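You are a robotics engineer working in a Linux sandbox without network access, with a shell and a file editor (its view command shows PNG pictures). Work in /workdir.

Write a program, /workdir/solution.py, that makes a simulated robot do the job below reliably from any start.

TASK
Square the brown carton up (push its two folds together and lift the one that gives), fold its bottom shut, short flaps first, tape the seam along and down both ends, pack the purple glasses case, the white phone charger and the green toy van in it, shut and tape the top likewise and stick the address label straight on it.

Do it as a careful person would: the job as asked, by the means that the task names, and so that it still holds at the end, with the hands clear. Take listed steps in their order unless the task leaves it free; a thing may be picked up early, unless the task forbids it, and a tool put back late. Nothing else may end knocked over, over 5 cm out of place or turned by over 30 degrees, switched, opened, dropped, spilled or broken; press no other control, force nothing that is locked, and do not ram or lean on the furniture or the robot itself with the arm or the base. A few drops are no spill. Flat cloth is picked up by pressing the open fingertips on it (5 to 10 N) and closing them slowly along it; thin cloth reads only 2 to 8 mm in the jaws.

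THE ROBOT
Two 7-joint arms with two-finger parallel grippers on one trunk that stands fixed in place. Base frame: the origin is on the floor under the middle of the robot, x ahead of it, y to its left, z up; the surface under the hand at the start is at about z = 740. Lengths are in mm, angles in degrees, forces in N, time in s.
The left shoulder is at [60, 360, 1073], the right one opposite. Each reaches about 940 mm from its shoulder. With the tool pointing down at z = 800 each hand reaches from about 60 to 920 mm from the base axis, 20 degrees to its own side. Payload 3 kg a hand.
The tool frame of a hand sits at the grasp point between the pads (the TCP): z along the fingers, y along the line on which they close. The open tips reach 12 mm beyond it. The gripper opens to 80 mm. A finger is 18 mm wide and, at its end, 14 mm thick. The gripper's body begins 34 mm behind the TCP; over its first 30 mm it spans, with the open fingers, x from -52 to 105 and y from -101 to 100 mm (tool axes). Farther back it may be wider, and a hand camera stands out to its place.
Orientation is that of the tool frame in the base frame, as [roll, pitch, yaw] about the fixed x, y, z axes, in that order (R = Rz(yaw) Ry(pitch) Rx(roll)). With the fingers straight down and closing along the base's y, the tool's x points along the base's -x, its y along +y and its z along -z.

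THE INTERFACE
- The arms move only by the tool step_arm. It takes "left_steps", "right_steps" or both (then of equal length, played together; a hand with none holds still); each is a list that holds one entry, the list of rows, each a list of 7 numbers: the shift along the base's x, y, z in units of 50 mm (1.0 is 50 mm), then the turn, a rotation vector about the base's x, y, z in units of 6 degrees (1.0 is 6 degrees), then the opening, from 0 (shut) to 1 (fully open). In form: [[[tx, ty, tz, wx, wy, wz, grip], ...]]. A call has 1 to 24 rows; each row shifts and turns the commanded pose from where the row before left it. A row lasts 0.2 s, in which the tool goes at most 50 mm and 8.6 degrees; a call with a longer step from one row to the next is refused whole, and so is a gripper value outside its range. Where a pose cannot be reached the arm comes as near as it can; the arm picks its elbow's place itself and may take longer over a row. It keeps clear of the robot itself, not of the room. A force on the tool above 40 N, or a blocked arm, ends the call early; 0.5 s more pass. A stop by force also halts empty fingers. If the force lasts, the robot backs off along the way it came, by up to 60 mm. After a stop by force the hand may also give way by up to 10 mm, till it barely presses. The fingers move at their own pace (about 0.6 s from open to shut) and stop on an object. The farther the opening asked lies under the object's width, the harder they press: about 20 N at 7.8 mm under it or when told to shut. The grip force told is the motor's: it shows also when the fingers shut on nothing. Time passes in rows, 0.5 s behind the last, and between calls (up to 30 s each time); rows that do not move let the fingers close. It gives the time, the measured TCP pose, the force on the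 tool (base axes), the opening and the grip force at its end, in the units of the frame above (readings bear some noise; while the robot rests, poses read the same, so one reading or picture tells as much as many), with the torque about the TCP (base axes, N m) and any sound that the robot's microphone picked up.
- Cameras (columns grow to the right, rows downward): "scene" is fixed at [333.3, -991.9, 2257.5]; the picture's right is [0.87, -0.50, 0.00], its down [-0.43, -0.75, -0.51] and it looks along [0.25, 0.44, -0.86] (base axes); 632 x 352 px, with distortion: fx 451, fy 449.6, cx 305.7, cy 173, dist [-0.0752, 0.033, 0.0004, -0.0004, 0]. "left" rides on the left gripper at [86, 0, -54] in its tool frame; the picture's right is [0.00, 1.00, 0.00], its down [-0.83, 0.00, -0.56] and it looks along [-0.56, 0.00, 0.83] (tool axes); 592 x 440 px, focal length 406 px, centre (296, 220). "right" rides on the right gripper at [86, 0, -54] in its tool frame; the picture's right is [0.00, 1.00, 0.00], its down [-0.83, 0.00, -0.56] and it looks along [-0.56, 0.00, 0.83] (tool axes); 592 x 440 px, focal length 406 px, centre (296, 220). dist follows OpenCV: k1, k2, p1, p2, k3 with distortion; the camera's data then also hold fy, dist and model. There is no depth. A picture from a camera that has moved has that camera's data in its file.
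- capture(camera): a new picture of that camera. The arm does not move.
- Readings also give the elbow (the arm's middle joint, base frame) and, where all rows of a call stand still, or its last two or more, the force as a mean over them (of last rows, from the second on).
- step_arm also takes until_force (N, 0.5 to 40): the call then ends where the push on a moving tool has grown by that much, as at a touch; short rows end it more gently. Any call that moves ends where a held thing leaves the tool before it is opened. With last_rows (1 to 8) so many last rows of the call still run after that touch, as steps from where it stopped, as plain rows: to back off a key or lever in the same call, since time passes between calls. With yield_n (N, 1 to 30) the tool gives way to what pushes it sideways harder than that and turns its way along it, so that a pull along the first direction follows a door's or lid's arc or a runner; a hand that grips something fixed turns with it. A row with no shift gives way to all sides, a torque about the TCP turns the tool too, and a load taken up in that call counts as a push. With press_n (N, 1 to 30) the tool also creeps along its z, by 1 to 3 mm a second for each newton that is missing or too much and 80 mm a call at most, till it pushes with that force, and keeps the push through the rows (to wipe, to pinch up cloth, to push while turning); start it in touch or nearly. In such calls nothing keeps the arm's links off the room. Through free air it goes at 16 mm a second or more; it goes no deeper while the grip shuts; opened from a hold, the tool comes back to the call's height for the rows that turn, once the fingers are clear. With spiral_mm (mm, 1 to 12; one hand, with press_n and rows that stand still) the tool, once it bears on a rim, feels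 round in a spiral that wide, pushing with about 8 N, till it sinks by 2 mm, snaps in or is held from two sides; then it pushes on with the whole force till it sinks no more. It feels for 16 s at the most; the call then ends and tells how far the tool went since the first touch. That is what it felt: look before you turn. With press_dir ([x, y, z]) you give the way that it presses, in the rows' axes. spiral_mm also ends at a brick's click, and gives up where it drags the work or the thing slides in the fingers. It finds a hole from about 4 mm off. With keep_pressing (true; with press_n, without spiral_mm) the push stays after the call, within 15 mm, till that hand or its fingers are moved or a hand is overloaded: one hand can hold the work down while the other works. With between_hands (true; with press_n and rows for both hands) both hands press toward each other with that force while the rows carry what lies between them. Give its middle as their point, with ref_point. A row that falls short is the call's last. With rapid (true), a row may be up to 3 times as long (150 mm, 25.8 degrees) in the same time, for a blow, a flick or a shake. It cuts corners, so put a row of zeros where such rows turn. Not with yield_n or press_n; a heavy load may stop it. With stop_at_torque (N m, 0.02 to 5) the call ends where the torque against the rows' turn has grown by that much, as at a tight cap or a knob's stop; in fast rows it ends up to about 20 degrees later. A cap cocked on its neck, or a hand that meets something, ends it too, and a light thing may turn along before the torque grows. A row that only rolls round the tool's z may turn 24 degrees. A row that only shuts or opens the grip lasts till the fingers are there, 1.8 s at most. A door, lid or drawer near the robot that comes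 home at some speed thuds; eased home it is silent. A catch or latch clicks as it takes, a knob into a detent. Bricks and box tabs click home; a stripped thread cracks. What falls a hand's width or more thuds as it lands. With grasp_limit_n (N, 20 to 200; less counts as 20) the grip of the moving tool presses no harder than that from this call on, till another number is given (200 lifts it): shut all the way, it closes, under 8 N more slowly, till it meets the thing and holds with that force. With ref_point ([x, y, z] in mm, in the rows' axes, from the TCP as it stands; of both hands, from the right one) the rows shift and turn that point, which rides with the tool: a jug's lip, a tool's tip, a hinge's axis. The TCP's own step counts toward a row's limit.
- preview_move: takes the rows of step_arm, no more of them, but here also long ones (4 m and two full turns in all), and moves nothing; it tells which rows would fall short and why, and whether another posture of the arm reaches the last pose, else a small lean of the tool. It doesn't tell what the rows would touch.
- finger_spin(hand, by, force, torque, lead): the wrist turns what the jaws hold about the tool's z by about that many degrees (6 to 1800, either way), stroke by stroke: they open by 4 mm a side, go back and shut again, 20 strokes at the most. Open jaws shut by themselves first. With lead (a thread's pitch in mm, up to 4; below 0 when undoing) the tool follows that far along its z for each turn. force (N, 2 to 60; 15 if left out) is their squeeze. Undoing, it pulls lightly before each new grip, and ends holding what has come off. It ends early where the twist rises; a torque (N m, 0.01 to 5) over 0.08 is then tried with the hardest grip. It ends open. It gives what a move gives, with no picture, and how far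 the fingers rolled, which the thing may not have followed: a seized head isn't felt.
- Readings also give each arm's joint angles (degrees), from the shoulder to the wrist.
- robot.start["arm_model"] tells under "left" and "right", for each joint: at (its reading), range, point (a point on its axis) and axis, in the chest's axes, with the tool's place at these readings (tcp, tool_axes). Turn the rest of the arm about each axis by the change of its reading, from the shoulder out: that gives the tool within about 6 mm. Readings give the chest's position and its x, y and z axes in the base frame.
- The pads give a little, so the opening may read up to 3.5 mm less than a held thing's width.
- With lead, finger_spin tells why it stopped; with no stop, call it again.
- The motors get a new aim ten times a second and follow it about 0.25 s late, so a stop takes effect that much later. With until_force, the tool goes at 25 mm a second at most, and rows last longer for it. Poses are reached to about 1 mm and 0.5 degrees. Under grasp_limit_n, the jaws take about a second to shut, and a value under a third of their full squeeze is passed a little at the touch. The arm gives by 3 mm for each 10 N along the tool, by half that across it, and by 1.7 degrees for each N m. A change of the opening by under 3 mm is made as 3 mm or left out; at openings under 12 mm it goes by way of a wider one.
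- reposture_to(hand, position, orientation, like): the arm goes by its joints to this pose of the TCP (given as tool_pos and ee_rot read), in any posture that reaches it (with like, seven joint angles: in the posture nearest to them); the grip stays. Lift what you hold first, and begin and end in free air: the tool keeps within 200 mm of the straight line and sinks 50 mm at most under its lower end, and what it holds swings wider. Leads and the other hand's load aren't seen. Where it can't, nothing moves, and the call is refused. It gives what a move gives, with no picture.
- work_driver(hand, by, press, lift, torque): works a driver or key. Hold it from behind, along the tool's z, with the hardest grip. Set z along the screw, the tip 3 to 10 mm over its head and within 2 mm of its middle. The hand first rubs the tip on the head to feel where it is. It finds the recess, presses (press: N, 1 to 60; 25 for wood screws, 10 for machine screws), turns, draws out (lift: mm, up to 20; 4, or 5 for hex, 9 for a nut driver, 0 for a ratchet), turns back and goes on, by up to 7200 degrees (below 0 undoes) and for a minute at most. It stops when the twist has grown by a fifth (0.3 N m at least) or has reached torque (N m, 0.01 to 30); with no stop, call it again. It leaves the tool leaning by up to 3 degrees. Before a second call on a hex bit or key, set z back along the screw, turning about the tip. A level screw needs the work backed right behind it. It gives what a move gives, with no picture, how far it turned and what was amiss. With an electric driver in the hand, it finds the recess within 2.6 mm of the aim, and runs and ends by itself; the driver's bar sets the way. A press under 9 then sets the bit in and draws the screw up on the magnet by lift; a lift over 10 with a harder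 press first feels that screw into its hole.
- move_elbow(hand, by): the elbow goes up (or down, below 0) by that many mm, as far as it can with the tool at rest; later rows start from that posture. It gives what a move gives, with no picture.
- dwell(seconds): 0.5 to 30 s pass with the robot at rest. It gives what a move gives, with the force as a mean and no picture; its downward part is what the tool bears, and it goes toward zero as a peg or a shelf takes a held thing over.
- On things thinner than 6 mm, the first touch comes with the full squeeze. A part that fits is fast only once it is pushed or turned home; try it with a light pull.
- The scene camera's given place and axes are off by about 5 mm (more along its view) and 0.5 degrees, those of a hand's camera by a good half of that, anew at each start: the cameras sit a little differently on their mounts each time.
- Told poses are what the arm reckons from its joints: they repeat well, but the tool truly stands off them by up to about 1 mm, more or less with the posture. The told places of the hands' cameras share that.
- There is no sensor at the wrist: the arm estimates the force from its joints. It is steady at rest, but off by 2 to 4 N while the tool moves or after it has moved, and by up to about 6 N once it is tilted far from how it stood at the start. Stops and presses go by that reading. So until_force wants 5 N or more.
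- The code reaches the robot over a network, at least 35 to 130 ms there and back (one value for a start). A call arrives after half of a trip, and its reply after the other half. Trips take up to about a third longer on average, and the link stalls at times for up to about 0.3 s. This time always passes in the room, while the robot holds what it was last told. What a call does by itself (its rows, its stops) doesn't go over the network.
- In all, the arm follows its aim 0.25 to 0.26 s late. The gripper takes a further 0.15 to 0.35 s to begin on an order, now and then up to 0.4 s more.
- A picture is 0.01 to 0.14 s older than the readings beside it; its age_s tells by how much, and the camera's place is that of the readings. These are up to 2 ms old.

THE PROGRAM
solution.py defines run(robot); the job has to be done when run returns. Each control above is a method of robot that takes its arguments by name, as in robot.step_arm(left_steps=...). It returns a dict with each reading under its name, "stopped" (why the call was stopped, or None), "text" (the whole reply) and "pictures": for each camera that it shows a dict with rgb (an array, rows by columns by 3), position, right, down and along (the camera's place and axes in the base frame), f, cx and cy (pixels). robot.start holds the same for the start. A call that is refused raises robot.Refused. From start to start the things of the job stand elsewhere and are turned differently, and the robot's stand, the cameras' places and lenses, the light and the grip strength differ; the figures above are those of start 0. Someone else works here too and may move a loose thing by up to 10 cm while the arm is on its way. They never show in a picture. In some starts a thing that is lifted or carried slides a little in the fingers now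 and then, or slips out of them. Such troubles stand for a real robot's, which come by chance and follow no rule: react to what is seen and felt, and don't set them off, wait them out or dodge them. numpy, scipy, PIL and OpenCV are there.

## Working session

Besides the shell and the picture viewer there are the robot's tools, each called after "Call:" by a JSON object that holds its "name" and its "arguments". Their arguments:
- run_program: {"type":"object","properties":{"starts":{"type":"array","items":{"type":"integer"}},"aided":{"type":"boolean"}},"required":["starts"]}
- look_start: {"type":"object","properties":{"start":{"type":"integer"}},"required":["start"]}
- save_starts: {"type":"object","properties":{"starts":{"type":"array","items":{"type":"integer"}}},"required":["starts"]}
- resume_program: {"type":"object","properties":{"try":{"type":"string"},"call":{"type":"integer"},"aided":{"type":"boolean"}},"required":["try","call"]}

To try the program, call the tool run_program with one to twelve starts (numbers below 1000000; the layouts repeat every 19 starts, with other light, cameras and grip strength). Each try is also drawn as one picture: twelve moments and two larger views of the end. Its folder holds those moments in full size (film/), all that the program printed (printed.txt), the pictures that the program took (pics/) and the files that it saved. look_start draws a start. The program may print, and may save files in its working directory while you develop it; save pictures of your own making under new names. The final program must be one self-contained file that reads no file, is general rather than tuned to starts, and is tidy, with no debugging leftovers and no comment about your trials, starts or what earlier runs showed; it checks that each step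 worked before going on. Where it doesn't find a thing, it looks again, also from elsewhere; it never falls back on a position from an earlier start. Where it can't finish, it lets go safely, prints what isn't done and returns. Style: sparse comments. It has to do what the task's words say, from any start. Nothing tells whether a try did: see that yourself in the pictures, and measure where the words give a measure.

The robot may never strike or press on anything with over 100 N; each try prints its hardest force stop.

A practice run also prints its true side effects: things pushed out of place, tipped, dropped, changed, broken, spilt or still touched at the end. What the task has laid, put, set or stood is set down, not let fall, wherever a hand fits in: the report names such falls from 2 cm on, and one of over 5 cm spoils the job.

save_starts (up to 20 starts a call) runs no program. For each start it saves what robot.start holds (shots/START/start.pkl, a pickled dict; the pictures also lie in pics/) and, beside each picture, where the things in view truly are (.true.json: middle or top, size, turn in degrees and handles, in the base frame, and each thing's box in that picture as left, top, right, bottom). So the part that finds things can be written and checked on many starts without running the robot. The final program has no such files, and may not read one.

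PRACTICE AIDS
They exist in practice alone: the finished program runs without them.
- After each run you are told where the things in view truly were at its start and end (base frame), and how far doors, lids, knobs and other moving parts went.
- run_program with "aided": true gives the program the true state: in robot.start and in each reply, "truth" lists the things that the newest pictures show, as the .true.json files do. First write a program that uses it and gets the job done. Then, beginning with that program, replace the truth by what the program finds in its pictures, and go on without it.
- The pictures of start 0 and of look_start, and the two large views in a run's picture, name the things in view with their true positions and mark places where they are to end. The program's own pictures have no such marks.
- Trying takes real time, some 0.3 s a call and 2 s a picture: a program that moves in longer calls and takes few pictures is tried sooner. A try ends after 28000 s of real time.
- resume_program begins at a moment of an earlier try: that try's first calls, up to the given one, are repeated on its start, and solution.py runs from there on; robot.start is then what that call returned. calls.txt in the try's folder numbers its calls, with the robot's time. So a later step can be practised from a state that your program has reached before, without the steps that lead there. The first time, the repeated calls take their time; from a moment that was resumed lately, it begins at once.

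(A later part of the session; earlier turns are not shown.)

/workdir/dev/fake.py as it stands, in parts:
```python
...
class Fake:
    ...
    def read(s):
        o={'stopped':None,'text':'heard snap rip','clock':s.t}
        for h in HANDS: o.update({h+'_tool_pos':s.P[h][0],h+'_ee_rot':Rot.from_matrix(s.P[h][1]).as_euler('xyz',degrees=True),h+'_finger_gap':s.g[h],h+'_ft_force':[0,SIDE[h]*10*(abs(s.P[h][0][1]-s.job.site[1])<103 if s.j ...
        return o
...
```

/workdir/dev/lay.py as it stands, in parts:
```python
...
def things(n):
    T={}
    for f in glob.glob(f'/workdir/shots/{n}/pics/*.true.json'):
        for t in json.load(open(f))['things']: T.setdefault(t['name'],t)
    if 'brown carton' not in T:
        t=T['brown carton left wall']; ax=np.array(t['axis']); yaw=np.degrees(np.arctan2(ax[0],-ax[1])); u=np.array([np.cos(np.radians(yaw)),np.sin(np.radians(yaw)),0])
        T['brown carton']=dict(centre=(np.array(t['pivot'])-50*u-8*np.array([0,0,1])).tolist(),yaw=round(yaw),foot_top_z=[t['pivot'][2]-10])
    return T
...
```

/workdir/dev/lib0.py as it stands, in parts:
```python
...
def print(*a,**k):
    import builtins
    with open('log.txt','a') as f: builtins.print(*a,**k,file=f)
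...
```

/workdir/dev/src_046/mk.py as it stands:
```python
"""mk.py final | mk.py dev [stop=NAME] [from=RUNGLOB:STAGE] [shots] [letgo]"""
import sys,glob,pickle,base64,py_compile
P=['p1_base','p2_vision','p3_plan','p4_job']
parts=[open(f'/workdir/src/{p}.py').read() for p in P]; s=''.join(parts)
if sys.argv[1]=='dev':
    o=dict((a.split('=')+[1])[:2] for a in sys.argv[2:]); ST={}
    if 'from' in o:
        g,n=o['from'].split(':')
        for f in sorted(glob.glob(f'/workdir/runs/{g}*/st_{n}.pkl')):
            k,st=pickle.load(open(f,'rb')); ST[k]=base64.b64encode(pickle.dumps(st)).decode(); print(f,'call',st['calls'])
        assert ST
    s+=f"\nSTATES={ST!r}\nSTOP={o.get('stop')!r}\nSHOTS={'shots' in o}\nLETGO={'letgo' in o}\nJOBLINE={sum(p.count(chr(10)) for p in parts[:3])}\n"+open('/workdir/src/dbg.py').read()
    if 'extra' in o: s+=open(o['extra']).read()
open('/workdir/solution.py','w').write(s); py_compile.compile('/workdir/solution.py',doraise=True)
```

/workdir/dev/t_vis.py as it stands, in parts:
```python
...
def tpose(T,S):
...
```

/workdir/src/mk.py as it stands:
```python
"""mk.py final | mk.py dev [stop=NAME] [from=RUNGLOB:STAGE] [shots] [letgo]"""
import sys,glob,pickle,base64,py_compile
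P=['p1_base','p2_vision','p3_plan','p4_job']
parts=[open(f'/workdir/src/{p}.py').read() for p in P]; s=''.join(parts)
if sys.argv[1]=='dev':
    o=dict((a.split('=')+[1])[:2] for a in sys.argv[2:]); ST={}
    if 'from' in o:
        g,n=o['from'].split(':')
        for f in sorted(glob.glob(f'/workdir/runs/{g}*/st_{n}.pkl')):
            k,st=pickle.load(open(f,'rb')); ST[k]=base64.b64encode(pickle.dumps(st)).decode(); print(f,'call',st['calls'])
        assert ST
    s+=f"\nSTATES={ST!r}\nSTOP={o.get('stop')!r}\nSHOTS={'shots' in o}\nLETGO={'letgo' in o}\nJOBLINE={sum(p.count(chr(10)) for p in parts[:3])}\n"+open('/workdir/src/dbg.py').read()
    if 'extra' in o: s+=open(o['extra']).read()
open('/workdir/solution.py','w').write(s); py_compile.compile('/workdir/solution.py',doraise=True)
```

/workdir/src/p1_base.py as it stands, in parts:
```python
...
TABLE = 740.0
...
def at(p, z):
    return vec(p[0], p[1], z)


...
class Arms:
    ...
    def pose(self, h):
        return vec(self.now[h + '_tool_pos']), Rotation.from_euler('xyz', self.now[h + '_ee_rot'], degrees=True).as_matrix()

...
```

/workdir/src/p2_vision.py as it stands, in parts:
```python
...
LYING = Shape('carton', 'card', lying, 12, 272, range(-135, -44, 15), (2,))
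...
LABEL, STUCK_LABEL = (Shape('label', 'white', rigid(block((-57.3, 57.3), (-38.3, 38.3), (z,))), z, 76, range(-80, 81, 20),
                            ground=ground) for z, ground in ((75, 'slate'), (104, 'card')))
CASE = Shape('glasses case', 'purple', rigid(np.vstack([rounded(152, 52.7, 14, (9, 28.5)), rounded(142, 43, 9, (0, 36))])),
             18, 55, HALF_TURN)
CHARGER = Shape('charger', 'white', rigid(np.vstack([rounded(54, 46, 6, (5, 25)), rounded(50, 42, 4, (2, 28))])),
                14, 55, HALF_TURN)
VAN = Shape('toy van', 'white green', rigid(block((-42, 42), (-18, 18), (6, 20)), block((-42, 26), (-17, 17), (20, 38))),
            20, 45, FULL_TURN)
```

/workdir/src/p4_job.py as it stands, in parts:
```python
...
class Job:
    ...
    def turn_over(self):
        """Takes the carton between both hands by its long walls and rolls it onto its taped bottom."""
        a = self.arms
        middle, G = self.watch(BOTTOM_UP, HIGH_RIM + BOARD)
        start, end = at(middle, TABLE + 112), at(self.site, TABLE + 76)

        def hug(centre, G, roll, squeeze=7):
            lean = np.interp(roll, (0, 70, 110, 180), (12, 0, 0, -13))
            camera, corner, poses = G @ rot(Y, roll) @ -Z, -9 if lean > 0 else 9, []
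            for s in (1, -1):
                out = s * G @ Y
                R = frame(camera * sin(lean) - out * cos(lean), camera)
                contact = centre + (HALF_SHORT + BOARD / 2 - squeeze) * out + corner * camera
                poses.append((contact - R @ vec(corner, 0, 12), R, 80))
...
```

```bash
cd /workdir && python3 - <<'EOF'
import sys; sys.argv=['x']
exec(open('/workdir/dev/fake.py').read())
for n in range(19):
    T=things(n); print(n,'label',tpose(T,LABEL),'carton',tpose(T,LYING),'case',tpose(T,CASE),'van',tpose(T,VAN),'chg',tpose(T,CHARGER))
EOF
```

```text
0 label [915.  83.   3.] carton [ 722. -310.  -98.    2.] case [782.  36. 115.] van [744. 227. 109.] chg [649.  32. 151.]
1 label [860.  94. -11.] carton [ 768. -314.  -80.    2.] case [ 601.   -3. -114.] van [ 729.   80. -132.] chg [724. 218. 172.]
2 label [879. 119.   9.] carton [ 680. -273.  -85.    2.] case [773. 156. -98.] van [662. 226. -12.] chg [628.  61.  72.]
3 label [875.  55.   0.] carton [ 735. -270.  -90.    2.] case [772.  22.  69.] van [809. 180.  50.] chg [627.  19. -38.]
4 label [815. 106. -12.] carton [ 669. -299.  -89.    2.] case [645.  13.  10.] van [ 670.  193. -166.] chg [663. 119. -12.]
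5 label [875.  55.   0.] carton [ 735. -270.  -90.    2.] case [750. 209. 165.] van [751. -32.   0.] chg [586.  60.   6.]
6 label [875. -45.   0.] carton [ 735. -370.  -90.    2.] case [ 706.  -63. -179.] van [788.  75.  22.] chg [687.  76. 193.]
7 label [907.  40. -31.] carton [ 701. -297. -107.    2.] case [629.  53. 166.] van [776. 132.   7.] chg [634. 162. -37.]
8 label [894.  23.   9.] carton [ 720. -279. -110.    2.] case [655.  12.  13.] van [785. 108.  24.] chg [642. 143. 104.]
9 label [875.  55.   0.] carton [ 735. -270.  -90.    2.] case [675.   5.   2.] van [699. 145. -99.] chg [598. 195. 213.]
10 label [888. 115.  14.] carton [ 753. -311.  -81.    2.] case [644.  -7.  17.] van [782.  77.  70.] chg [675. 161. 252.]
11 label [885.  97.  -6.] carton [ 683. -211. -100.    2.] case [647.  77.  -8.] van [703. 211. -92.] chg [618. 172.  45.]
12 label [864.  43.  17.] carton [ 667. -305.  -92.    2.] case [660. -13.  12.] van [ 654.  221. -148.] chg [681.  91. 247.]
13 label [797. 100.  -6.] carton [ 705. -259. -111.    2.] case [659.  89. 126.] van [ 632.  232. -151.] chg [743. 290.  11.]
14 label [952. 202. -10.] carton [ 694. -204.  -85.    2.] case [726. 109. -27.] van [836. 256.  99.] chg [753. 244. -20.]
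15 label [875.   5.   0.] carton [ 735. -320.  -90.    2.] case [675. -45.   2.] van [696. 146. 132.] chg [695.  33.  95.]
16 label [843.  54. -30.] carton [ 730. -303.  -64.    2.] case [657. -10. -11.] van [722. 131.   5.] chg [638. 228. 136.]
17 label [875. -45.   0.] carton [ 735. -370.  -90.    2.] case [ 737.  104. -166.] van [781. -38.  -8.] chg [680. -72. -15.]
18 label [892.  65.   0.] carton [ 717. -348.  -80.    2.] case [759. -33.  22.] van [735. 140.  68.] chg [594. -55. 124.]
```

```bash
cd /workdir && python3 - <<'EOF'
p='/workdir/src/p4_job.py'; s=open(p).read()
a="""        start, end = at(middle, TABLE + 112), at(self.site, TABLE + 76)
"""
b="""        shy_of_label = np.clip(self.site[0] + 175 - self.pose['label'][0], 0, 25)
        start, end = at(middle, TABLE + 112), at(self.site, TABLE + 76) - shy_of_label * X
"""
assert a in s; open(p,'w').write(s.replace(a,b))
EOF
python3 dev/fake.py noik 13 | grep label; python3 src/mk.py dev shots; (for i in $(seq 1 8); do sleep 120; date; uptime; ps -eo pcpu,comm --sort=-pcpu | head -3; done > /tmp/mon.txt 2>&1 &)
```

```text
   stick the label on stick_label:658 hands 26 [ 586. -173.  872.] [ 668. -241.  866.]
   stick the label on stick_label:659 hands 19 [ 586. -173.  872.] [ 668. -241.  853.]
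   stick the label on stick_label:660 hands 19 [ 586. -173.  872.] [ 668. -241.  853.]
```

Call:
{"name": "run_program", "arguments": {"starts": [114,128,131,117,127,121], "aided": true}}

```text
start 114: the program ran to its end; ended at 757 s after 365 calls; force stops 0; side effects: none; picture: runs/047_start114/film.png
truly, at the start (base frame, mm): purple glasses case middle [782.0, 36.0, 758.0], turned 115.0 degrees; brown carton inside top [690.0, -219.0, 828.0], turned -98.0 degrees; white phone charger middle [649.0, 32.0, 754.0], turned 61.0 degrees; green toy van middle [744.0, 227.0, 759.0], turned 109.0 degrees; address label middle [915.0, 83.0, 815.0], turned -87.0 degrees; brown carton back bottom flap middle [616.0, -380.0, 752.0], turned to 0.0 degrees (shut 90.0, open 0.0); brown carton right bottom flap middle [615.0, -415.0, 745.0], turned to -0.0 degrees (shut 90.0, open 0.0); brown carton back wall middle [709.0, -394.0, 752.0], turned to 178.0 degrees (shut 90.0, open 0.0); brown carton right wall middle [704.0, -429.0, 745.0], turned to 2.0 degrees (shut 90.0, open 0.0); brown carton front bottom flap middle [641.0, -212.0, 742.0], turned to 0.0 degrees (shut 90.0, open 0.0); brown carton left bottom flap middle [650.0, -178.0, 749.0], turned to 0.0 degrees (shut 90.0, open 0.0); brown carton back top flap middle [802.0, -408.0, 752.0], turned to 0.0 degrees (shut 90.0, open 0.0); brown carton right top flap middle [793.0, -442.0, 745.0], turned to -0.0 degrees (shut 90.0, open 0.0); brown carton left wall middle [739.0, -191.0, 749.0], turned to 2.0 degrees (shut 90.0, open 0.0); brown carton front top flap middle [827.0, -240.0, 742.0], turned to 0.0 degrees (shut 90.0, open 0.0); brown carton left top flap middle [828.0,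 -204.0, 749.0], turned to 0.0 degrees (shut 90.0, open 0.0)
truly, at the end (base frame, mm): brown carton middle [640.0, -216.0, 792.0], turned 180.0 degrees; address label middle [631.0, -173.0, 845.0], turned -89.0 degrees; brown carton back top flap middle [636.0, -85.0, 843.0], turned to 90.2 degrees (shut 90.0, open 0.0); brown carton right top flap middle [560.0, -128.0, 839.0], turned to 89.9 degrees (shut 90.0, open 0.0); brown carton front top flap middle [640.0, -173.0, 843.0], turned to 90.2 degrees (shut 90.0, open 0.0); brown carton left top flap middle [717.0, -130.0, 839.0], turned to 89.9 degrees (shut 90.0, open 0.0); brown carton back wall middle [636.0, -42.0, 792.0], turned to 91.4 degrees (shut 90.0, open 0.0); brown carton right wall middle [517.0, -129.0, 792.0], turned to 88.6 degrees (shut 90.0, open 0.0); brown carton left wall middle [760.0, -129.0, 792.0], turned to 88.6 degrees (shut 90.0, open 0.0)
truly, parts that move: brown carton back bottom flap turns from 90 (shut) to 0 (open) degrees: 0 at the start, -26.7 to 90.3 on the way, 90 at the end; brown carton right bottom flap turns from 90 (shut) to 0 (open) degrees: -0 at the start, -31.6 to 165.4 on the way, 89.7 at the end; brown carton back wall turns from 90 (shut) to 0 (open) degrees: 178 at the start, 45.3 to 178 on the way, 91.4 at the end; brown carton right wall turns from 90 (shut) to 0 (open) degrees: 2 at the start, 2 to 134.7 on the way, 88.6 at the end; brown carton front bottom flap turns from 90 (shut) to 0 (open) degrees: 0 at the start, -0.3 to 90.3 on the way, 90 at the end; brown carton left bottom flap turns from 90 (shut) to 0 (open) degrees: 0 at the start, -58.2 to 159.7 on the way, 89.7 at the end; brown carton back top flap turns from 90 (shut) to 0 (open) degrees: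 0 at the start, -60.5 to 90.3 on the way, 90.2 at the end; brown carton right top flap turns from 90 (shut) to 0 (open) degrees: -0 at the start, -1.5 to 124.7 on the way, 89.9 at the end
FAILED tape_top the tape did not take
ALL DONE 756

start 128: the program ran to its end; ended at 845 s after 383 calls; force stops 0; side effects: post gun on the floor; picture: runs/047_start128/film.png
truly, at the start (base frame, mm): brown carton middle [687.0, -119.0, 742.0], turned -85.0 degrees; purple glasses case middle [726.0, 109.0, 758.0], turned -27.0 degrees; brown carton inside top [642.0, -123.0, 828.0], turned -85.0 degrees; white phone charger middle [753.0, 244.0, 754.0], turned -110.0 degrees; green toy van middle [836.0, 256.0, 759.0], turned 99.0 degrees; address label middle [952.0, 202.0, 815.0], turned -100.0 degrees; brown carton back bottom flap middle [607.0, -296.0, 752.0], turned to 0.0 degrees (shut 90.0, open 0.0); brown carton right bottom flap middle [614.0, -331.0, 745.0], turned to -0.0 degrees (shut 90.0, open 0.0); brown carton front bottom flap middle [593.0, -127.0, 742.0], turned to 0.0 degrees (shut 90.0, open 0.0); brown carton back wall middle [701.0, -288.0, 752.0], turned to 178.0 degrees (shut 90.0, open 0.0); brown carton left bottom flap middle [594.0, -91.0, 749.0], turned to 0.0 degrees (shut 90.0, open 0.0); brown carton right wall middle [704.0, -323.0, 745.0], turned to 2.0 degrees (shut 90.0, open 0.0); brown carton left wall middle [684.0, -84.0, 749.0], turned to 2.0 degrees (shut 90.0, open 0.0); brown carton back top flap middle [794.0, -280.0, 752.0], turned to 0.0 degrees (shut 90.0, open 0.0); brown carton right top flap middle [793.0, -316.0, 745.0], turned to -0.0 degrees (shut 90.0, open 0.0); brown carton front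 top flap middle [780.0, -111.0, 742.0], turned to 0.0 degrees (shut 90.0, open 0.0)
truly, at the end (base frame, mm): brown carton middle [666.0, -210.0, 792.0], turned 172.0 degrees; address label middle [952.0, 202.0, 815.0], turned -100.0 degrees; brown carton back top flap middle [678.0, -80.0, 843.0], turned to 90.3 degrees (shut 90.0, open 0.0); brown carton right top flap middle [597.0, -111.0, 839.0], turned to 90.0 degrees (shut 90.0, open 0.0); brown carton left top flap middle [752.0, -136.0, 839.0], turned to 90.0 degrees (shut 90.0, open 0.0); brown carton back wall middle [684.0, -37.0, 792.0], turned to 92.3 degrees (shut 90.0, open 0.0); brown carton front top flap middle [672.0, -167.0, 843.0], turned to 90.2 degrees (shut 90.0, open 0.0); brown carton right wall middle [554.0, -106.0, 792.0], turned to 87.7 degrees (shut 90.0, open 0.0); brown carton left wall middle [795.0, -141.0, 792.0], turned to 87.7 degrees (shut 90.0, open 0.0)
truly, parts that move: brown carton back bottom flap turns from 90 (shut) to 0 (open) degrees: 0 at the start, -27.5 to 90.3 on the way, 90 at the end; brown carton right bottom flap turns from 90 (shut) to 0 (open) degrees: -0 at the start, -31.2 to 165.5 on the way, 89.7 at the end; brown carton front bottom flap turns from 90 (shut) to 0 (open) degrees: 0 at the start, -0.2 to 90.3 on the way, 90 at the end; brown carton back wall turns from 90 (shut) to 0 (open) degrees: 178 at the start, 45.4 to 178 on the way, 92.3 at the end; brown carton left bottom flap turns from 90 (shut) to 0 (open) degrees: 0 at the start, -58.1 to 159.9 on the way, 89.7 at the end; brown carton right wall turns from 90 (shut) to 0 (open) degrees: 2 at the start, 2 to 134.6 on the way, 87.7 at the end; brown carton left wall turns from 90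 (shut) to 0 (open) degrees: 2 at the start, 2 to 134.6 on the way, 87.7 at the end; brown carton back top flap turns from 90 (shut) to 0 (open) degrees: 0 at the start, -60.2 to 90.3 on the way, 90.3 at the end
FAILED tape_bottom right hand out of reach, approached as far as the arm can: row 5 (row 5: joint 4 at its end (1 is at the shoulder); short by 29.0 mm and 2.0 degrees)
FAILED tape_top right hand out of reach, approached as far as the arm can: row 5 (row 5: joint 4 at its end (1 is at the shoulder); short by 6.0 mm and 0.0 degrees)
FAILED tape_top right hand out of reach, approached as far as the arm can: row 8 (row 8: joint 5, 6 at its end (1 is at the shoulder); short by 28.0 mm and 2.0 degrees)
FAILED tape_top right hand out of reach, approached as far as the arm can: row 1 (row 1: joint 5, 6 at its end (1 is at the shoulder); short by 14.0 mm and 7.0 degrees)

start 131: the program ran to its end; ended at 722 s after 338 calls; force stops 0; side effects: none; picture: runs/047_start131/film.png
truly, at the start (base frame, mm): brown carton middle [735.0, -285.0, 742.0], turned -90.0 degrees; purple glasses case middle [737.0, 104.0, 758.0], turned -166.0 degrees; brown carton inside top [690.0, -285.0, 828.0], turned -90.0 degrees; white phone charger middle [680.0, -72.0, 754.0], turned -105.0 degrees; green toy van middle [781.0, -38.0, 759.0], turned -8.0 degrees; address label middle [875.0, -45.0, 815.0], turned -90.0 degrees; brown carton left bottom flap middle [645.0, -250.0, 749.0], turned to 0.0 degrees (shut 90.0, open 0.0); brown carton front bottom flap middle [641.0, -285.0, 742.0], turned to 0.0 degrees (shut 90.0, open 0.0); brown carton back bottom flap middle [641.0, -455.0, 752.0], turned to 0.0 degrees (shut 90.0, open 0.0); brown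 carton left wall middle [735.0, -250.0, 749.0], turned to 2.0 degrees (shut 90.0, open 0.0); brown carton right bottom flap middle [645.0, -490.0, 745.0], turned to -0.0 degrees (shut 90.0, open 0.0); brown carton back wall middle [735.0, -455.0, 752.0], turned to 178.0 degrees (shut 90.0, open 0.0); brown carton right wall middle [735.0, -490.0, 745.0], turned to 2.0 degrees (shut 90.0, open 0.0); brown carton left top flap middle [825.0, -250.0, 749.0], turned to 0.0 degrees (shut 90.0, open 0.0); brown carton front top flap middle [829.0, -285.0, 742.0], turned to 0.0 degrees (shut 90.0, open 0.0)
truly, at the end (base frame, mm): brown carton middle [642.0, -291.0, 792.0], turned -180.0 degrees; address label middle [631.0, -243.0, 845.0], turned -89.0 degrees; brown carton back top flap middle [636.0, -161.0, 843.0], turned to 90.2 degrees (shut 90.0, open 0.0); brown carton right top flap middle [560.0, -203.0, 839.0], turned to 89.9 degrees (shut 90.0, open 0.0); brown carton front top flap middle [642.0, -248.0, 843.0], turned to 90.2 degrees (shut 90.0, open 0.0); brown carton left top flap middle [717.0, -206.0, 839.0], turned to 89.9 degrees (shut 90.0, open 0.0); brown carton back wall middle [635.0, -118.0, 792.0], turned to 92.2 degrees (shut 90.0, open 0.0); brown carton right wall middle [517.0, -205.0, 792.0], turned to 87.8 degrees (shut 90.0, open 0.0); brown carton left wall middle [761.0, -204.0, 792.0], turned to 87.8 degrees (shut 90.0, open 0.0); label feeder middle [901.0, -45.0, 777.0], turned -90.0 degrees
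truly, parts that move: brown carton left bottom flap turns from 90 (shut) to 0 (open) degrees: 0 at the start, -58.1 to 164 on the way, 89.7 at the end; brown carton front bottom flap turns from 90 (shut) to 0 (open) degrees: 0 at the start, 0 to 90.3 on the way, 90 at the end; brown carton back bottom flap turns from 90 (shut) to 0 (open) degrees: 0 at the start, -27.3 to 90.3 on the way, 90 at the end; brown carton left wall turns from 90 (shut) to 0 (open) degrees: 2 at the start, 2 to 134.2 on the way, 87.8 at the end; brown carton right bottom flap turns from 90 (shut) to 0 (open) degrees: -0 at the start, -31.7 to 164.3 on the way, 89.7 at the end; brown carton back wall turns from 90 (shut) to 0 (open) degrees: 178 at the start, 45.8 to 178 on the way, 92.2 at the end; brown carton right wall turns from 90 (shut) to 0 (open) degrees: 2 at the start, 2 to 134.2 on the way, 87.8 at the end; brown carton left top flap turns from 90 (shut) to 0 (open) degrees: 0 at the start, -1.4 to 125.7 on the way, 89.9 at the end
ALL DONE 722

start 117: the program ran to its end; ended at 229 s after 130 calls; force stops 0; side effects: none; picture: runs/047_start117/film.png
truly, at the start (base frame, mm): brown carton middle [735.0, -185.0, 742.0], turned -90.0 degrees; purple glasses case middle [772.0, 22.0, 758.0], turned 69.0 degrees; brown carton inside top [690.0, -185.0, 828.0], turned -90.0 degrees; white phone charger middle [627.0, 19.0, 754.0], turned -128.0 degrees; green toy van middle [809.0, 180.0, 759.0], turned 50.0 degrees; address label middle [875.0, 55.0, 815.0], turned -90.0 degrees; brown carton back bottom flap middle [641.0, -355.0, 752.0], turned to 0.0 degrees (shut 90.0, open 0.0); brown carton front bottom flap middle [641.0, -185.0, 742.0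], turned to 0.0 degrees (shut 90.0, open 0.0); brown carton left bottom flap middle [645.0, -150.0, 749.0], turned to 0.0 degrees (shut 90.0, open 0.0); brown carton right bottom flap middle [645.0, -390.0, 745.0], turned to -0.0 degrees (shut 90.0, open 0.0); brown carton back wall middle [735.0, -355.0, 752.0], turned to 178.0 degrees (shut 90.0, open 0.0); brown carton left wall middle [735.0, -150.0, 749.0], turned to 2.0 degrees (shut 90.0, open 0.0); brown carton right wall middle [735.0, -391.0, 745.0], turned to 2.0 degrees (shut 90.0, open 0.0)
truly, at the end (base frame, mm): brown carton middle [637.0, -159.0, 876.0], turned 1.0 degrees; purple glasses case middle [663.0, 271.0, 758.0], turned 0.0 degrees; brown carton inside top [636.0, -72.0, 921.0], turned 1.0 degrees; white phone charger middle [627.0, 153.0, 754.0], turned -90.0 degrees; green toy van middle [809.0, 180.0, 759.0], turned 50.0 degrees; address label middle [875.0, 55.0, 815.0], turned -90.0 degrees; brown carton front bottom flap middle [637.0, -154.0, 970.0], turned to 6.7 degrees (shut 90.0, open 0.0); brown carton back bottom flap middle [642.0, -20.0, 953.0], turned to 52.9 degrees (shut 90.0, open 0.0); brown carton left bottom flap middle [560.0, -75.0, 923.0], turned to 89.7 degrees (shut 90.0, open 0.0); brown carton right bottom flap middle [718.0, -70.0, 923.0], turned to 89.9 degrees (shut 90.0, open 0.0); brown carton back wall middle [642.0, 15.0, 876.0], turned to 92.3 degrees (shut 90.0, open 0.0); brown carton left wall middle [517.0, -73.0, 876.0], turned to 87.7 degrees (shut 90.0, open 0.0); brown carton right wall middle [761.0, -71.0, 876.0], turned to 87.7 degrees (shut 90.0, open 0.0); brown carton front top flap middle [637.0, -159.0, 783.0], turned to -0.4 degrees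 (shut 90.0, open 0.0); brown carton back top flap middle [642.0, 12.0, 783.0], turned to 3.1 degrees (shut 90.0, open 0.0)
truly, parts that move: brown carton back bottom flap turns from 90 (shut) to 0 (open) degrees: 0 at the start, -26.8 to 90 on the way, 52.9 at the end; brown carton front bottom flap turns from 90 (shut) to 0 (open) degrees: 0 at the start, -0.2 to 6.7 on the way, 6.7 at the end; brown carton left bottom flap turns from 90 (shut) to 0 (open) degrees: 0 at the start, -57.6 to 159.1 on the way, 89.7 at the end; brown carton right bottom flap turns from 90 (shut) to 0 (open) degrees: -0 at the start, -30.9 to 163.6 on the way, 89.9 at the end; brown carton back wall turns from 90 (shut) to 0 (open) degrees: 178 at the start, 45.9 to 178 on the way, 92.3 at the end; brown carton left wall turns from 90 (shut) to 0 (open) degrees: 2 at the start, 2 to 134.1 on the way, 87.7 at the end; brown carton right wall turns from 90 (shut) to 0 (open) degrees: 2 at the start, 2 to 134.1 on the way, 87.7 at the end; brown carton left top flap turns from 90 (shut) to 0 (open) degrees: 0 at the start, -1.7 to 0 on the way, -1.2 at the end
FAILED tape_bottom the long flaps stand open
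FAILED tape_bottom the long flaps stand open
FAILED tape_bottom the long flaps stand open

start 127: the program ran to its end; ended at 687 s after 325 calls; force stops 0; side effects: none; picture: runs/047_start127/film.png
truly, at the start (base frame, mm): purple glasses case middle [659.0, 89.0, 758.0], turned 126.0 degrees; brown carton inside top [693.0, -164.0, 828.0], turned -111.0 degrees; white phone charger middle [743.0, 290.0, 754.0], turned -79.0 degrees; green toy van middle [632.0, 232.0, 759.0], turned -151.0 degrees; address label middle [797.0, 100.0, 815.0], turned -96.0 degrees; brown carton back bottom flap middle [587.0, -305.0, 752.0], turned to 0.0 degrees (shut 90.0, open 0.0); brown carton right bottom flap middle [578.0, -340.0, 745.0], turned to -0.0 degrees (shut 90.0, open 0.0); brown carton front bottom flap middle [647.0, -146.0, 742.0], turned to 0.0 degrees (shut 90.0, open 0.0); label feeder middle [823.0, 98.0, 777.0], turned -96.0 degrees; brown carton left bottom flap middle [663.0, -115.0, 749.0], turned to 0.0 degrees (shut 90.0, open 0.0); brown carton back wall middle [675.0, -338.0, 752.0], turned to 178.0 degrees (shut 90.0, open 0.0); brown carton right wall middle [662.0, -371.0, 745.0], turned to 2.0 degrees (shut 90.0, open 0.0); brown carton left wall middle [747.0, -147.0, 749.0], turned to 2.0 degrees (shut 90.0, open 0.0); brown carton back top flap middle [762.0, -372.0, 752.0], turned to 0.0 degrees (shut 90.0, open 0.0); brown carton right top flap middle [746.0, -403.0, 745.0], turned to -0.0 degrees (shut 90.0, open 0.0)
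truly, at the end (base frame, mm): brown carton middle [640.0, -218.0, 792.0], turned -180.0 degrees; address label middle [634.0, -170.0, 845.0], turned -89.0 degrees; brown carton back top flap middle [635.0, -87.0, 843.0], turned to 90.2 degrees (shut 90.0, open 0.0); brown carton right top flap middle [559.0, -130.0, 839.0], turned to 90.0 degrees (shut 90.0, open 0.0); brown carton front top flap middle [640.0, -175.0, 843.0], turned to 90.2 degrees (shut 90.0, open 0.0); brown carton left top flap middle [716.0, -132.0, 839.0], turned to 90.0 degrees (shut 90.0, open 0.0); brown carton back wall middle [635.0, -44.0, 792.0], turned to 91.8 degrees (shut 90.0, open 0.0); brown carton right wall middle [516.0, -131.0, 792.0], turned to 88.2 degrees (shut 90.0, open 0.0); brown carton left wall middle [759.0, -131.0, 792.0], turned to 88.2 degrees (shut 90.0, open 0.0); label feeder middle [824.0, 98.0, 777.0], turned -96.0 degrees
truly, parts that move: brown carton back bottom flap turns from 90 (shut) to 0 (open) degrees: 0 at the start, -20 to 90.3 on the way, 90 at the end; brown carton right bottom flap turns from 90 (shut) to 0 (open) degrees: -0 at the start, -31.2 to 163.8 on the way, 89.7 at the end; brown carton front bottom flap turns from 90 (shut) to 0 (open) degrees: 0 at the start, -0.4 to 90.3 on the way, 90 at the end; brown carton left bottom flap turns from 90 (shut) to 0 (open) degrees: 0 at the start, -58.1 to 160.2 on the way, 89.7 at the end; brown carton back wall turns from 90 (shut) to 0 (open) degrees: 178 at the start, 45.8 to 178 on the way, 91.8 at the end; brown carton right wall turns from 90 (shut) to 0 (open) degrees: 2 at the start, 2 to 134.2 on the way, 88.2 at the end; brown carton left wall turns from 90 (shut) to 0 (open) degrees: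 2 at the start, 2 to 134.2 on the way, 88.2 at the end; brown carton back top flap turns from 90 (shut) to 0 (open) degrees: 0 at the start, -61 to 90.3 on the way, 90.2 at the end
ALL DONE 687

start 121: the program ran to its end; ended at 697 s after 328 calls; force stops 0; side effects: none; picture: runs/047_start121/film.png
truly, at the start (base frame, mm): brown carton middle [725.0, -216.0, 742.0], turned -107.0 degrees; purple glasses case middle [629.0, 53.0, 758.0], turned 166.0 degrees; brown carton inside top [682.0, -204.0, 828.0], turned -107.0 degrees; white phone charger middle [634.0, 162.0, 754.0], turned -127.0 degrees; green toy van middle [776.0, 132.0, 759.0], turned 6.0 degrees; address label middle [907.0, 39.0, 815.0], turned -121.0 degrees; brown carton back bottom flap middle [586.0, -352.0, 752.0], turned to 0.0 degrees (shut 90.0, open 0.0); brown carton back wall middle [676.0, -379.0, 752.0], turned to 178.0 degrees (shut 90.0, open 0.0); brown carton front bottom flap middle [635.0, -189.0, 742.0], turned to 0.0 degrees (shut 90.0, open 0.0); brown carton left bottom flap middle [649.0, -157.0, 749.0], turned to 0.0 degrees (shut 90.0, open 0.0); brown carton left wall middle [735.0, -183.0, 749.0], turned to 2.0 degrees (shut 90.0, open 0.0); brown carton back top flap middle [766.0, -406.0, 752.0], turned to 0.0 degrees (shut 90.0, open 0.0); brown carton front top flap middle [815.0, -244.0, 742.0], turned to 0.0 degrees (shut 90.0, open 0.0); brown carton left top flap middle [821.0, -209.0, 749.0], turned to 0.0 degrees (shut 90.0, open 0.0); label feeder middle [929.0, 26.0, 777.0], turned -121.0 degrees; carton leaflet middle [1000.0, -337.0, 873.0], turned -97.0 degrees
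truly, at the end (base frame, mm): brown carton middle [640.0, -215.0, 792.0], turned 180.0 degrees; address label middle [633.0, -171.0, 845.0], turned -90.0 degrees; brown carton back top flap middle [636.0, -84.0, 843.0], turned to 90.2 degrees (shut 90.0, open 0.0); brown carton right top flap middle [560.0, -127.0, 839.0], turned to 89.9 degrees (shut 90.0, open 0.0); brown carton front top flap middle [640.0, -172.0, 843.0], turned to 90.2 degrees (shut 90.0, open 0.0); brown carton left top flap middle [717.0, -129.0, 839.0], turned to 89.9 degrees (shut 90.0, open 0.0); brown carton back wall middle [636.0, -41.0, 792.0], turned to 91.3 degrees (shut 90.0, open 0.0); brown carton right wall middle [516.0, -128.0, 792.0], turned to 88.7 degrees (shut 90.0, open 0.0); brown carton left wall middle [760.0, -128.0, 792.0], turned to 88.7 degrees (shut 90.0, open 0.0)
truly, parts that move: brown carton back bottom flap turns from 90 (shut) to 0 (open) degrees: 0 at the start, -16.6 to 90.3 on the way, 90 at the end; brown carton back wall turns from 90 (shut) to 0 (open) degrees: 178 at the start, 45.8 to 178 on the way, 91.3 at the end; brown carton front bottom flap turns from 90 (shut) to 0 (open) degrees: 0 at the start, -0.2 to 90.3 on the way, 90 at the end; brown carton left bottom flap turns from 90 (shut) to 0 (open) degrees: 0 at the start, -58 to 160.5 on the way, 89.7 at the end; brown carton left wall turns from 90 (shut) to 0 (open) degrees: 2 at the start, 2 to 134.2 on the way, 88.7 at the end; brown carton back top flap turns from 90 (shut) to 0 (open) degrees: 0 at the start, -60.7 to 90.3 on the way, 90.2 at the end; brown carton front top flap turns from 90 (shut) to 0 (open) degrees: 0 at the start, -44.1 to 90.3 on the way, 90.2 at the end; brown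 carton left top flap turns from 90 (shut) to 0 (open) degrees: 0 at the start, -1.8 to 124.1 on the way, 89.9 at the end
ALL DONE 697
```

```bash
cd /workdir; head -12 /tmp/mon.txt; dev/lg 047 - | cut -c1-200; grep -h "   tail" runs/047*/log.txt | tr '\n' ';'
```

```text
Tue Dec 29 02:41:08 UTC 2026
 02:41:08 up 15 min,  0 users,  load average: 0.40, 0.40, 0.19
%CPU COMMAND
16.9 python3.13
 9.3 python3.13
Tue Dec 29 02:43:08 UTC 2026
 02:43:08 up 17 min,  0 users,  load average: 0.38, 0.39, 0.21
%CPU COMMAND
 5.5 python3.13
 4.8 python3.13
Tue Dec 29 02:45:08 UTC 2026
 02:45:08 up 19 min,  0 users,  load average: 0.13, 0.30, 0.19
# 047_start114
tape_top FAILED the tape did not take
 survey:4 clear_table:25 erect:61 fold_bottom:97 tape_bottom:139 turn_over:152 spread_top:163 pack_charger:185 pack_van:207 pack_case:225 fold_top:256 tape_top:334 peel_label:343 stick_label:365
# 047_start117
tape_bottom FAILED the long flaps stand open
tape_bottom FAILED the long flaps stand open
tape_bottom FAILED the long flaps stand open
 survey:4 clear_table:32 erect:61 fold_bottom:97
# 047_start121
 survey:4 clear_table:15 erect:51 fold_bottom:84 tape_bottom:126 turn_over:139 spread_top:150 pack_charger:172 pack_van:207 pack_case:225 fold_top:256 tape_top:297 peel_label:306 stick_label:328
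# 047_start127
 survey:4 clear_table:15 erect:60 fold_bottom:93 tape_bottom:135 turn_over:148 spread_top:159 pack_charger:180 pack_van:201 pack_case:221 fold_top:252 tape_top:294 peel_label:303 stick_label:325
# 047_start128
tape_bottom 109 t257 tape:470 R 366,-182,1115 F0,0,-4 g22 | @676,-130,927 bf-7 right hand out of reach, approached as far as the arm can: row 5 (row 5: joint 4 at its end (1 is at the shoulder); short
tape_bottom FAILED right hand out of reach, approached as far as the arm can: row 5 (row 5: joint 4 at its end (1 is at the shoulder); short by 29.0 mm and 2.0 degrees)
tape_top 327 t731 tape:470 R 369,-166,1032 F1,1,-5 g22 |btf90 ftf90 ltf90 rtf90 @674,-128,843 tf-9 right hand out of reach, approached as far as the arm can: row 5 (row 5: joint 4 at its end (1 is at 
tape_top FAILED right hand out of reach, approached as far as the arm can: row 5 (row 5: joint 4 at its end (1 is at the shoulder); short by 6.0 mm and 0.0 degrees)
tape_top 367 t829 tape:470 R 351,-269,1025 F1,1,-5 g22 |btf90 ftf90 ltf90 rtf90 @677,-128,843 tf-8 right hand out of reach, approached as far as the arm can: row 8 (row 8: joint 5, 6 at its end (1 is 
tape_top FAILED right hand out of reach, approached as far as the arm can: row 8 (row 8: joint 5, 6 at its end (1 is at the shoulder); short by 28.0 mm and 2.0 degrees)
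tape_top 371 t831 let_go:693 R 351,-267,1075 F1,0,-6 g22 |btf90 ftf90 ltf90 rtf90 @677,-128,843 tf-8 right hand out of reach, approached as far as the arm can: row 3 (row 3: joint 5, 6 at its end (1 i
tape_top 372 t833 release:129 R 351,-268,1076 F2,0,-1 g47 |btf90 ftf90 ltf90 rtf90 @677,-128,843 tf-8 right hand out of reach, approached as far as the arm can: row 5 (row 5: joint 5, 6 at its end (1 
tape_top 376 t839 look_from:42 L 687,-20,1074 F0,0,-1 g80 R 352,-267,1080 F0,0,-1 g80 |btf90 ftf90 ltf90 rtf90 @675,-124,843 tf-8 right hand out of reach, approached as far as the arm can: row 1 (row 
tape_top FAILED right hand out of reach, approached as far as the arm can: row 1 (row 1: joint 5, 6 at its end (1 is at the shoulder); short by 14.0 mm and 7.0 degrees)
tape_top 380 t841 release:129 R 351,-268,1080 F1,0,-1 g80 |btf90 ftf90 ltf90 rtf90 @675,-124,843 tf-8 right hand out of reach, approached as far as the arm can: row 5 (row 5: joint 5, 6 at its end (1 
 survey:4 clear_table:15 erect:44 fold_bottom:80 tape_bottom:163 turn_over:176 spread_top:187 pack_charger:209 pack_van:251 pack_case:269 fold_top:299
# 047_start131
survey    see toy van 0.54 [665.3 -66.6 329.8] true ([781.0, -38.0, 759.0], -8.0, 0) 0.2s
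 survey:7 clear_table:30 erect:59 fold_bottom:95 tape_bottom:137 turn_over:150 spread_top:161 pack_charger:191 pack_van:212 pack_case:234 fold_top:265 tape_top:307 peel_label:316 stick_label:338
   tail 0.47 0.23;   tail 0.79 0.47;   tail 0.45 0.21;   tail 0.83 0.53;   tail 0.48 0.26;   tail 0.88 0.57;   tail 0.48 0.25;   tail 0.93 0.64;   tail 0.47 0.25;   tail 0.74 0.49;   tail 0.47 0.23;   tail 0.78 0.56;   tail 0.50 0.27;   tail 0.63 0.38;   tail 0.44 0.23;   tail 0.77 0.45;   tail 0.46 0.22;   tail 0.77 0.49;
```

```bash
cd /workdir && dev/lg 047_start114 tape_top | cut -c1-150 | sed 's/|btf90 ftf90 ltf90 rtf90//' | head -75; dev/lg 047_start117 fold_bottom | cut -c1-150
```

```text
# 047_start114
== tape_top
257 t533 look_from:42 L 608,19,1083 F0,0,-1 g80 R 611,-281,1083 F-1,1,1 g80 |btf52 ftf43 ltf88 rtf88 @641,-128,742 bf0 
   see carton 0.96 [ 641.1 -129.7    0.1   56.6   43.5] true |btf52 ftf43 ltf88 rtf88 @641,-128,843 tf0 0.1s
260 t536 tape:432 L 559,-132,942 F0,1,1 g80 R 610,-410,1083 F1,0,0 g80 |btf52 ftf43 ltf88 rtf88 @641,-128,843 tf0 
261 t539 tape:433 L 559,-132,857 F-3,2,17 g79  @641,-128,843 tf0 
262 t543 look_from:42 R 714,-630,938 F1,0,0 g80  @641,-129,843 tf0 
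   see tape gun 0.92 [ 800.3 -613.3   -7.9] true ([767.0, -617.0, 769.0], -8.0, 0) 0.0s
264 t544 take_gun:412 R 724,-630,829 F1,0,1 g50  @641,-129,843 tf0 
265 t547 take:109 R 724,-630,768 F1,1,2 g50  @641,-129,843 tf0 
266 t549 take:110 R 724,-630,768 F1,1,0 g22  @641,-129,843 tf0 
267 t551 take:114 R 723,-631,898 F0,1,-4 g22  @641,-129,843 tf0 
268 t557 tape:437 R 847,-164,979 F-2,0,12 g22  @641,-129,843 tf0 
269 t557 tape:437 R 848,-130,972 F-1,1,21 g22  @641,-129,843 tf0 
270 t558 tape:442 R 839,-129,970 F2,1,20 g22  @641,-129,843 tf0 
271 t561 tape:443 R 823,-131,987 F2,-2,-3 g22  @641,-128,843 tf0 
272 t562 tape:446 R 842,-130,987 F-1,1,-2 g22  @641,-128,843 tf0 
273 t564 tape:442 R 839,-128,971 F-1,4,20 g22  @641,-128,843 tf0 
274 t566 tape:443 R 820,-133,986 F3,-2,-4 g22  @641,-129,843 tf0 
275 t568 tape:446 R 842,-130,986 F-2,2,-4 g22  @641,-129,843 tf0 
276 t569 tape:442 R 838,-129,971 F0,4,21 g22  @641,-129,843 tf0 
277 t572 tape:443 R 817,-133,986 F3,-2,-5 g22  @640,-129,843 tf0 
278 t573 tape:446 R 842,-130,987 F-3,1,-4 g22  @640,-129,843 tf0 
FAILED the tape did not take
282 t577 let_go:693 R 821,-390,1060 F-2,2,-4 g22  @640,-129,843 tf0 
283 t581 put:124 R 724,-629,899 F1,1,-4 g22  @640,-129,843 tf0 
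284 t583 lower:100 R 725,-630,780 F0,0,-2 g22  @640,-129,843 tf0 
285 t584 lower:101 R 725,-630,768 F0,0,-1 g22 |btf86 ftf84 ltf90 rtf90 @640,-129,843 tf0 TOUCH
286 t587 release:129 R 723,-630,898 F2,0,-1 g50 |btf86 ftf84 ltf90 rtf90 @640,-129,843 tf0 
287 t590 release:129 R 724,-630,958 F0,1,0 g75 |btf86 ftf84 ltf90 rtf90 @640,-129,843 tf0 
288 t591 let_go:701 R 723,-630,1079 F1,2,1 g75 |btf86 ftf84 ltf90 rtf90 @640,-129,843 tf0 
289 t593 release:129 L 558,-132,916 F0,0,0 g80 |btf52 ftf52 ltf88 rtf88 @640,-129,843 tf0 
290 t595 let_go:701 L 558,-133,1076 F0,0,-2 g80 |btf52 ftf52 ltf88 rtf88 @640,-129,843 tf0 
291 t598 look_from:42 L 611,20,1079 F0,0,0 g80 R 612,-279,1083 F1,1,-1 g80 |btf52 ftf52 ltf88 rtf88 @640,-129,843 tf0 
   see carton 0.96 [ 640.9 -129.5   -0.1   56.    53.3] true |btf52 ftf52 ltf88 rtf88 @640,-129,843 tf0 0.1s
294 t602 tape:432 L 560,-129,939 F-1,0,2 g80 R 612,-408,1084 F0,0,0 g80 |btf52 ftf52 ltf88 rtf88 @640,-129,843 tf0 
295 t604 tape:433 L 561,-131,857 F-4,2,19 g79  @640,-129,843 tf0 
296 t608 look_from:42 R 714,-627,940 F0,0,1 g80  @640,-129,843 tf0 
   see tape gun 0.92 [ 869.  -623.7   -7.9] true ([837.0, -628.0, 769.0], -8.0, 0) 0.0s
298 t611 look_from:42 R 782,-638,940 F2,1,0 g80  @640,-129,843 tf0 
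   see tape gun 0.92 [ 870.  -624.1   -8. ] true ([837.0, -628.0, 769.0], -8.0, 0) 0.0s
300 t612 take_gun:412 R 794,-639,830 F1,1,-1 g50  @640,-129,843 tf0 
301 t615 take:109 R 794,-639,770 F0,2,1 g50  @640,-129,843 tf0 
302 t617 take:110 R 794,-640,770 F-2,2,5 g22  @640,-129,843 tf0 
303 t620 take:114 R 793,-639,899 F0,0,-3 g22  @640,-129,843 tf0 
304 t626 tape:437 R 845,-166,972 F-2,2,-4 g22  @640,-129,843 tf0 
305 t627 tape:437 R 844,-130,961 F-2,1,-4 g22  @640,-129,843 tf0 
306 t628 tape:442 R 836,-129,958 F-3,2,-4 g22  @640,-129,843 tf0 
307 t631 tape:443 R 824,-130,987 F3,1,-3 g22  @640,-129,843 tf0 heard: rip, snap, rip
308 t634 tape:449 R 809,-129,1038 F-3,1,-2 g22  @640,-129,843 tf0 heard: rip
309 t637 tape:450 R 764,-129,1041 F-1,1,3 g22  @640,-129,843 tf0 heard: rip
310 t639 tape:451 R 718,-128,1042 F0,3,6 g22  @640,-129,843 tf0 heard: rip
311 t644 tape:454 L 640,-66,860 F-1,1,0 g80  @640,-130,843 tf0 
312 t646 tape:456 L 640,-66,859 F-6,5,24 g80  @640,-130,843 tf0 
313 t651 tape:457 R 541,-128,996 F-2,2,2 g22  @640,-130,843 tf0 heard: rip, rip, rip
314 t652 tape:457 R 506,-129,977 F-3,0,4 g22  @640,-130,843 tf0 
315 t656 tape:458 R 387,-129,977 F-2,1,2 g22  @641,-130,843 tf0 heard: rip, rip
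316 t660 tape:459 R 340,-129,922 F-2,2,-4 g22  @641,-130,843 tf0 
317 t662 tape:461 R 344,-128,887 F-10,2,-2 g22  @642,-130,843 tf0 heard: rip, rip
318 t665 tape:464 R 380,-128,934 F-6,0,-3 g22  @642,-130,843 tf0 
319 t667 tape:464 R 413,-128,959 F-7,0,-5 g22  @642,-130,843 tf0 heard: snap
320 t669 tape:469 R 371,-129,956 F-2,0,-4 g22  @642,-130,843 tf0 
321 t671 tape:470 R 336,-389,1024 F-2,0,-4 g22  @642,-130,843 tf0 
322 t675 put:124 R 791,-642,899 F0,1,-4 g22  @642,-130,843 tf0 
323 t677 lower:100 R 791,-641,779 F0,1,-4 g22  @642,-130,843 tf0 
324 t679 lower:101 R 793,-642,770 F-1,0,1 g22  @642,-130,843 tf0 TOUCH
325 t682 release:129 R 791,-641,900 F0,1,-1 g50  @642,-130,843 tf0 
326 t684 release:129 L 641,-17,908 F-1,0,1 g80  @642,-130,843 tf0 
327 t690 look_from:42 L 490,-70,933 F-1,0,0 g80 R 790,-226,934 F1,1,0 g80  @642,-130,843 tf0 
328 t692 look_from:42 L 490,-70,933 F0,0,0 g80 R 790,-189,933 F0,0,0 g80  @642,-130,843 tf0 
   tail 0.45 0.21
   tail 0.83 0.53
331 t695 look_from:42 L 611,20,1082 F-1,-1,2 g80 R 610,-279,1084 F0,-1,0 g80  @642,-130,843 tf0 
   see carton 0.96 [ 642.9 -130.2    0.7   88.8   90.3] true  @642,-130,843 tf0 0.1s
== done tape_top call 334 real 03:35:41 site [ 640. -130.    0.] edge 529
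# 047_start117
== fold_bottom
62 t118 look_from:42 L 610,80,1248 F1,1,2 g80 R 610,-340,1249 F0,0,-1 g80 |bbf-7 lw23 @662,-126,927 bf-90 
   see carton 0.88 [ 668.7 -132.6  -89.9   24.7] true |bbf-7 lw23 @662,-126,927 bf-90 0.1s
65 t119 look_from:42 L 639,78,1248 F0,-1,2 g80 R 639,-343,1249 F1,0,1 g80 |bbf-7 lw23 @662,-126,927 bf-90 
   see carton 0.86 [ 667.6 -131.2  -89.7   24.9] true |bbf-7 lw23 @662,-126,927 bf-90 0.1s
68 t122 square:275 L 681,-36,1059 F-1,0,4 g44 R 655,-227,1058 F-1,0,-1 g44 |bbf-7 lw23 @662,-126,927 bf-90 
69 t124 square:276 L 681,-35,988 F0,0,4 g44 R 654,-227,989 F-2,1,0 g44 |bbf-7 lw23 @662,-126,927 bf-90 
70 t126 square:277 L 681,-36,988 F0,-1,3 g3 R 654,-227,989 F-2,1,0 g3 |bbf-7 lw25 @664,-124,927 bf-89 
71 t132 square:288 L 708,0,992 F-2,3,0 g3 R 572,-260,992 F-1,-1,-1 g3 |bbf-7 lbf-5 lw134 rbf-6 @632,-133,931 bf68 
72 t137 square:288 L 668,47,958 F-3,1,3 g3 R 612,-286,979 F-2,-1,5 g3 |bbf-7 lbf-58 rbf-31 @632,-130,927 bf-90 
73 t139 square:288 L 668,26,980 F0,0,2 g3 R 612,-254,989 F-2,-3,1 g3 |bbf-7 lbf-30 @632,-130,927 bf-90 
74 t140 fold_bottom_short_flaps:311 R 613,-245,989 F-1,-2,2 g17 |bbf-7 lbf-30 @632,-130,927 bf-89 
75 t144 tuck:302 R 613,-179,938 F1,-2,4 g40 |bbf-7 lbf-29 @633,-129,927 bf-89 
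76 t148 tuck:303 R 612,-226,887 F0,3,1 g0 |bbf-7 lbf-31 rbf164 @632,-134,927 bf-89 
77 t152 tuck:304 R 613,-234,1052 F-1,0,0 g0 |bbf-7 lbf-30 rbf86 @635,-130,927 bf-88 
78 t157 fold_bottom_short_flaps:314 R 553,-226,993 F-2,1,3 g3 |bbf-7 lbf-30 rbf86 @636,-130,927 bf-88 
79 t159 fold_bottom_short_flaps:318 L 668,-8,990 F1,2,1 g3 |bbf-7 rbf86 @635,-131,927 bf-88 
80 t160 fold_bottom_short_flaps:319 L 668,-17,989 F0,3,4 g16 |bbf-7 rbf86 @639,-134,927 bf-90 
81 t164 tuck:302 L 668,-84,941 F0,1,10 g40 |bbf-7 lbf86 rbf86 @640,-135,927 bf89 
82 t168 tuck:303 L 667,-35,887 F-2,-4,3 g0 |bbf-7 lbf159 lw92 rbf86 @639,-124,928 bf-89 
83 t171 tuck:304 L 668,-27,1052 F-2,-1,0 g0 |bbf-7 lbf83 rbf86 @640,-129,927 bf-90 
84 t174 fold_bottom_short_flaps:321 L 620,131,1059 F1,-2,2 g40 |bbf-7 lbf83 rbf86 @640,-132,927 bf-90 
85 t179 fold_bottom_short_flaps:322 R 553,-131,991 F1,0,1 g3 |bbf-7 lbf83 rbf86 @640,-133,927 bf-90 
86 t184 fold_bottom_short_flaps:327 R 640,-218,992 F-1,0,0 g3 |bbf-7 lbf83 rbf86 @643,-130,927 bf0 
87 t185 fold_long_flaps:351 L 640,20,1052 F0,-1,1 g50 |bbf-7 lbf83 rbf86 @643,-130,927 bf0 
88 t187 fold_long_flaps:352 L 640,4,999 F0,-1,3 g50 |bbf-7 lbf83 rbf86 @644,-130,927 bf0 
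89 t191 fold_long_flaps:353 L 641,-85,947 F0,0,10 g50 |bbf85 btf3 @641,-132,927 bf0 
90 t191 fold_long_flaps:354 L 641,-85,944 F0,-2,9 g50 |btf3 @641,-132,927 bf0 
91 t194 fold_long_flaps:345 R 640,-219,1062 F-1,2,-1 g30 |btf3 @641,-132,927 bf0 
92 t197 fold_long_flaps:351 R 640,-280,1051 F-1,1,4 g50 |btf3 @641,-132,927 bf0 
93 t198 fold_long_flaps:352 R 640,-265,999 F-3,-1,5 g50 |btf3 @641,-132,927 bf0 
94 t202 fold_long_flaps:353 R 640,-176,942 F-2,-1,3 g50 |bbf77 btf3 fbf7 @639,-73,927 bf1 
95 t203 fold_long_flaps:354 R 641,-176,939 F-2,0,3 g50 |bbf77 btf3 fbf7 @639,-73,927 bf1 
96 t205 fold_long_flaps:355 L 640,-82,1027 F1,2,1 g50 R 640,-178,1028 F-3,-1,3 g50 |bbf53 btf3 fbf7 @640,-72,927 bf1 
== done fold_bottom call 97 real 02:55:42 site [ 640. -130.    0.] edge 531
```

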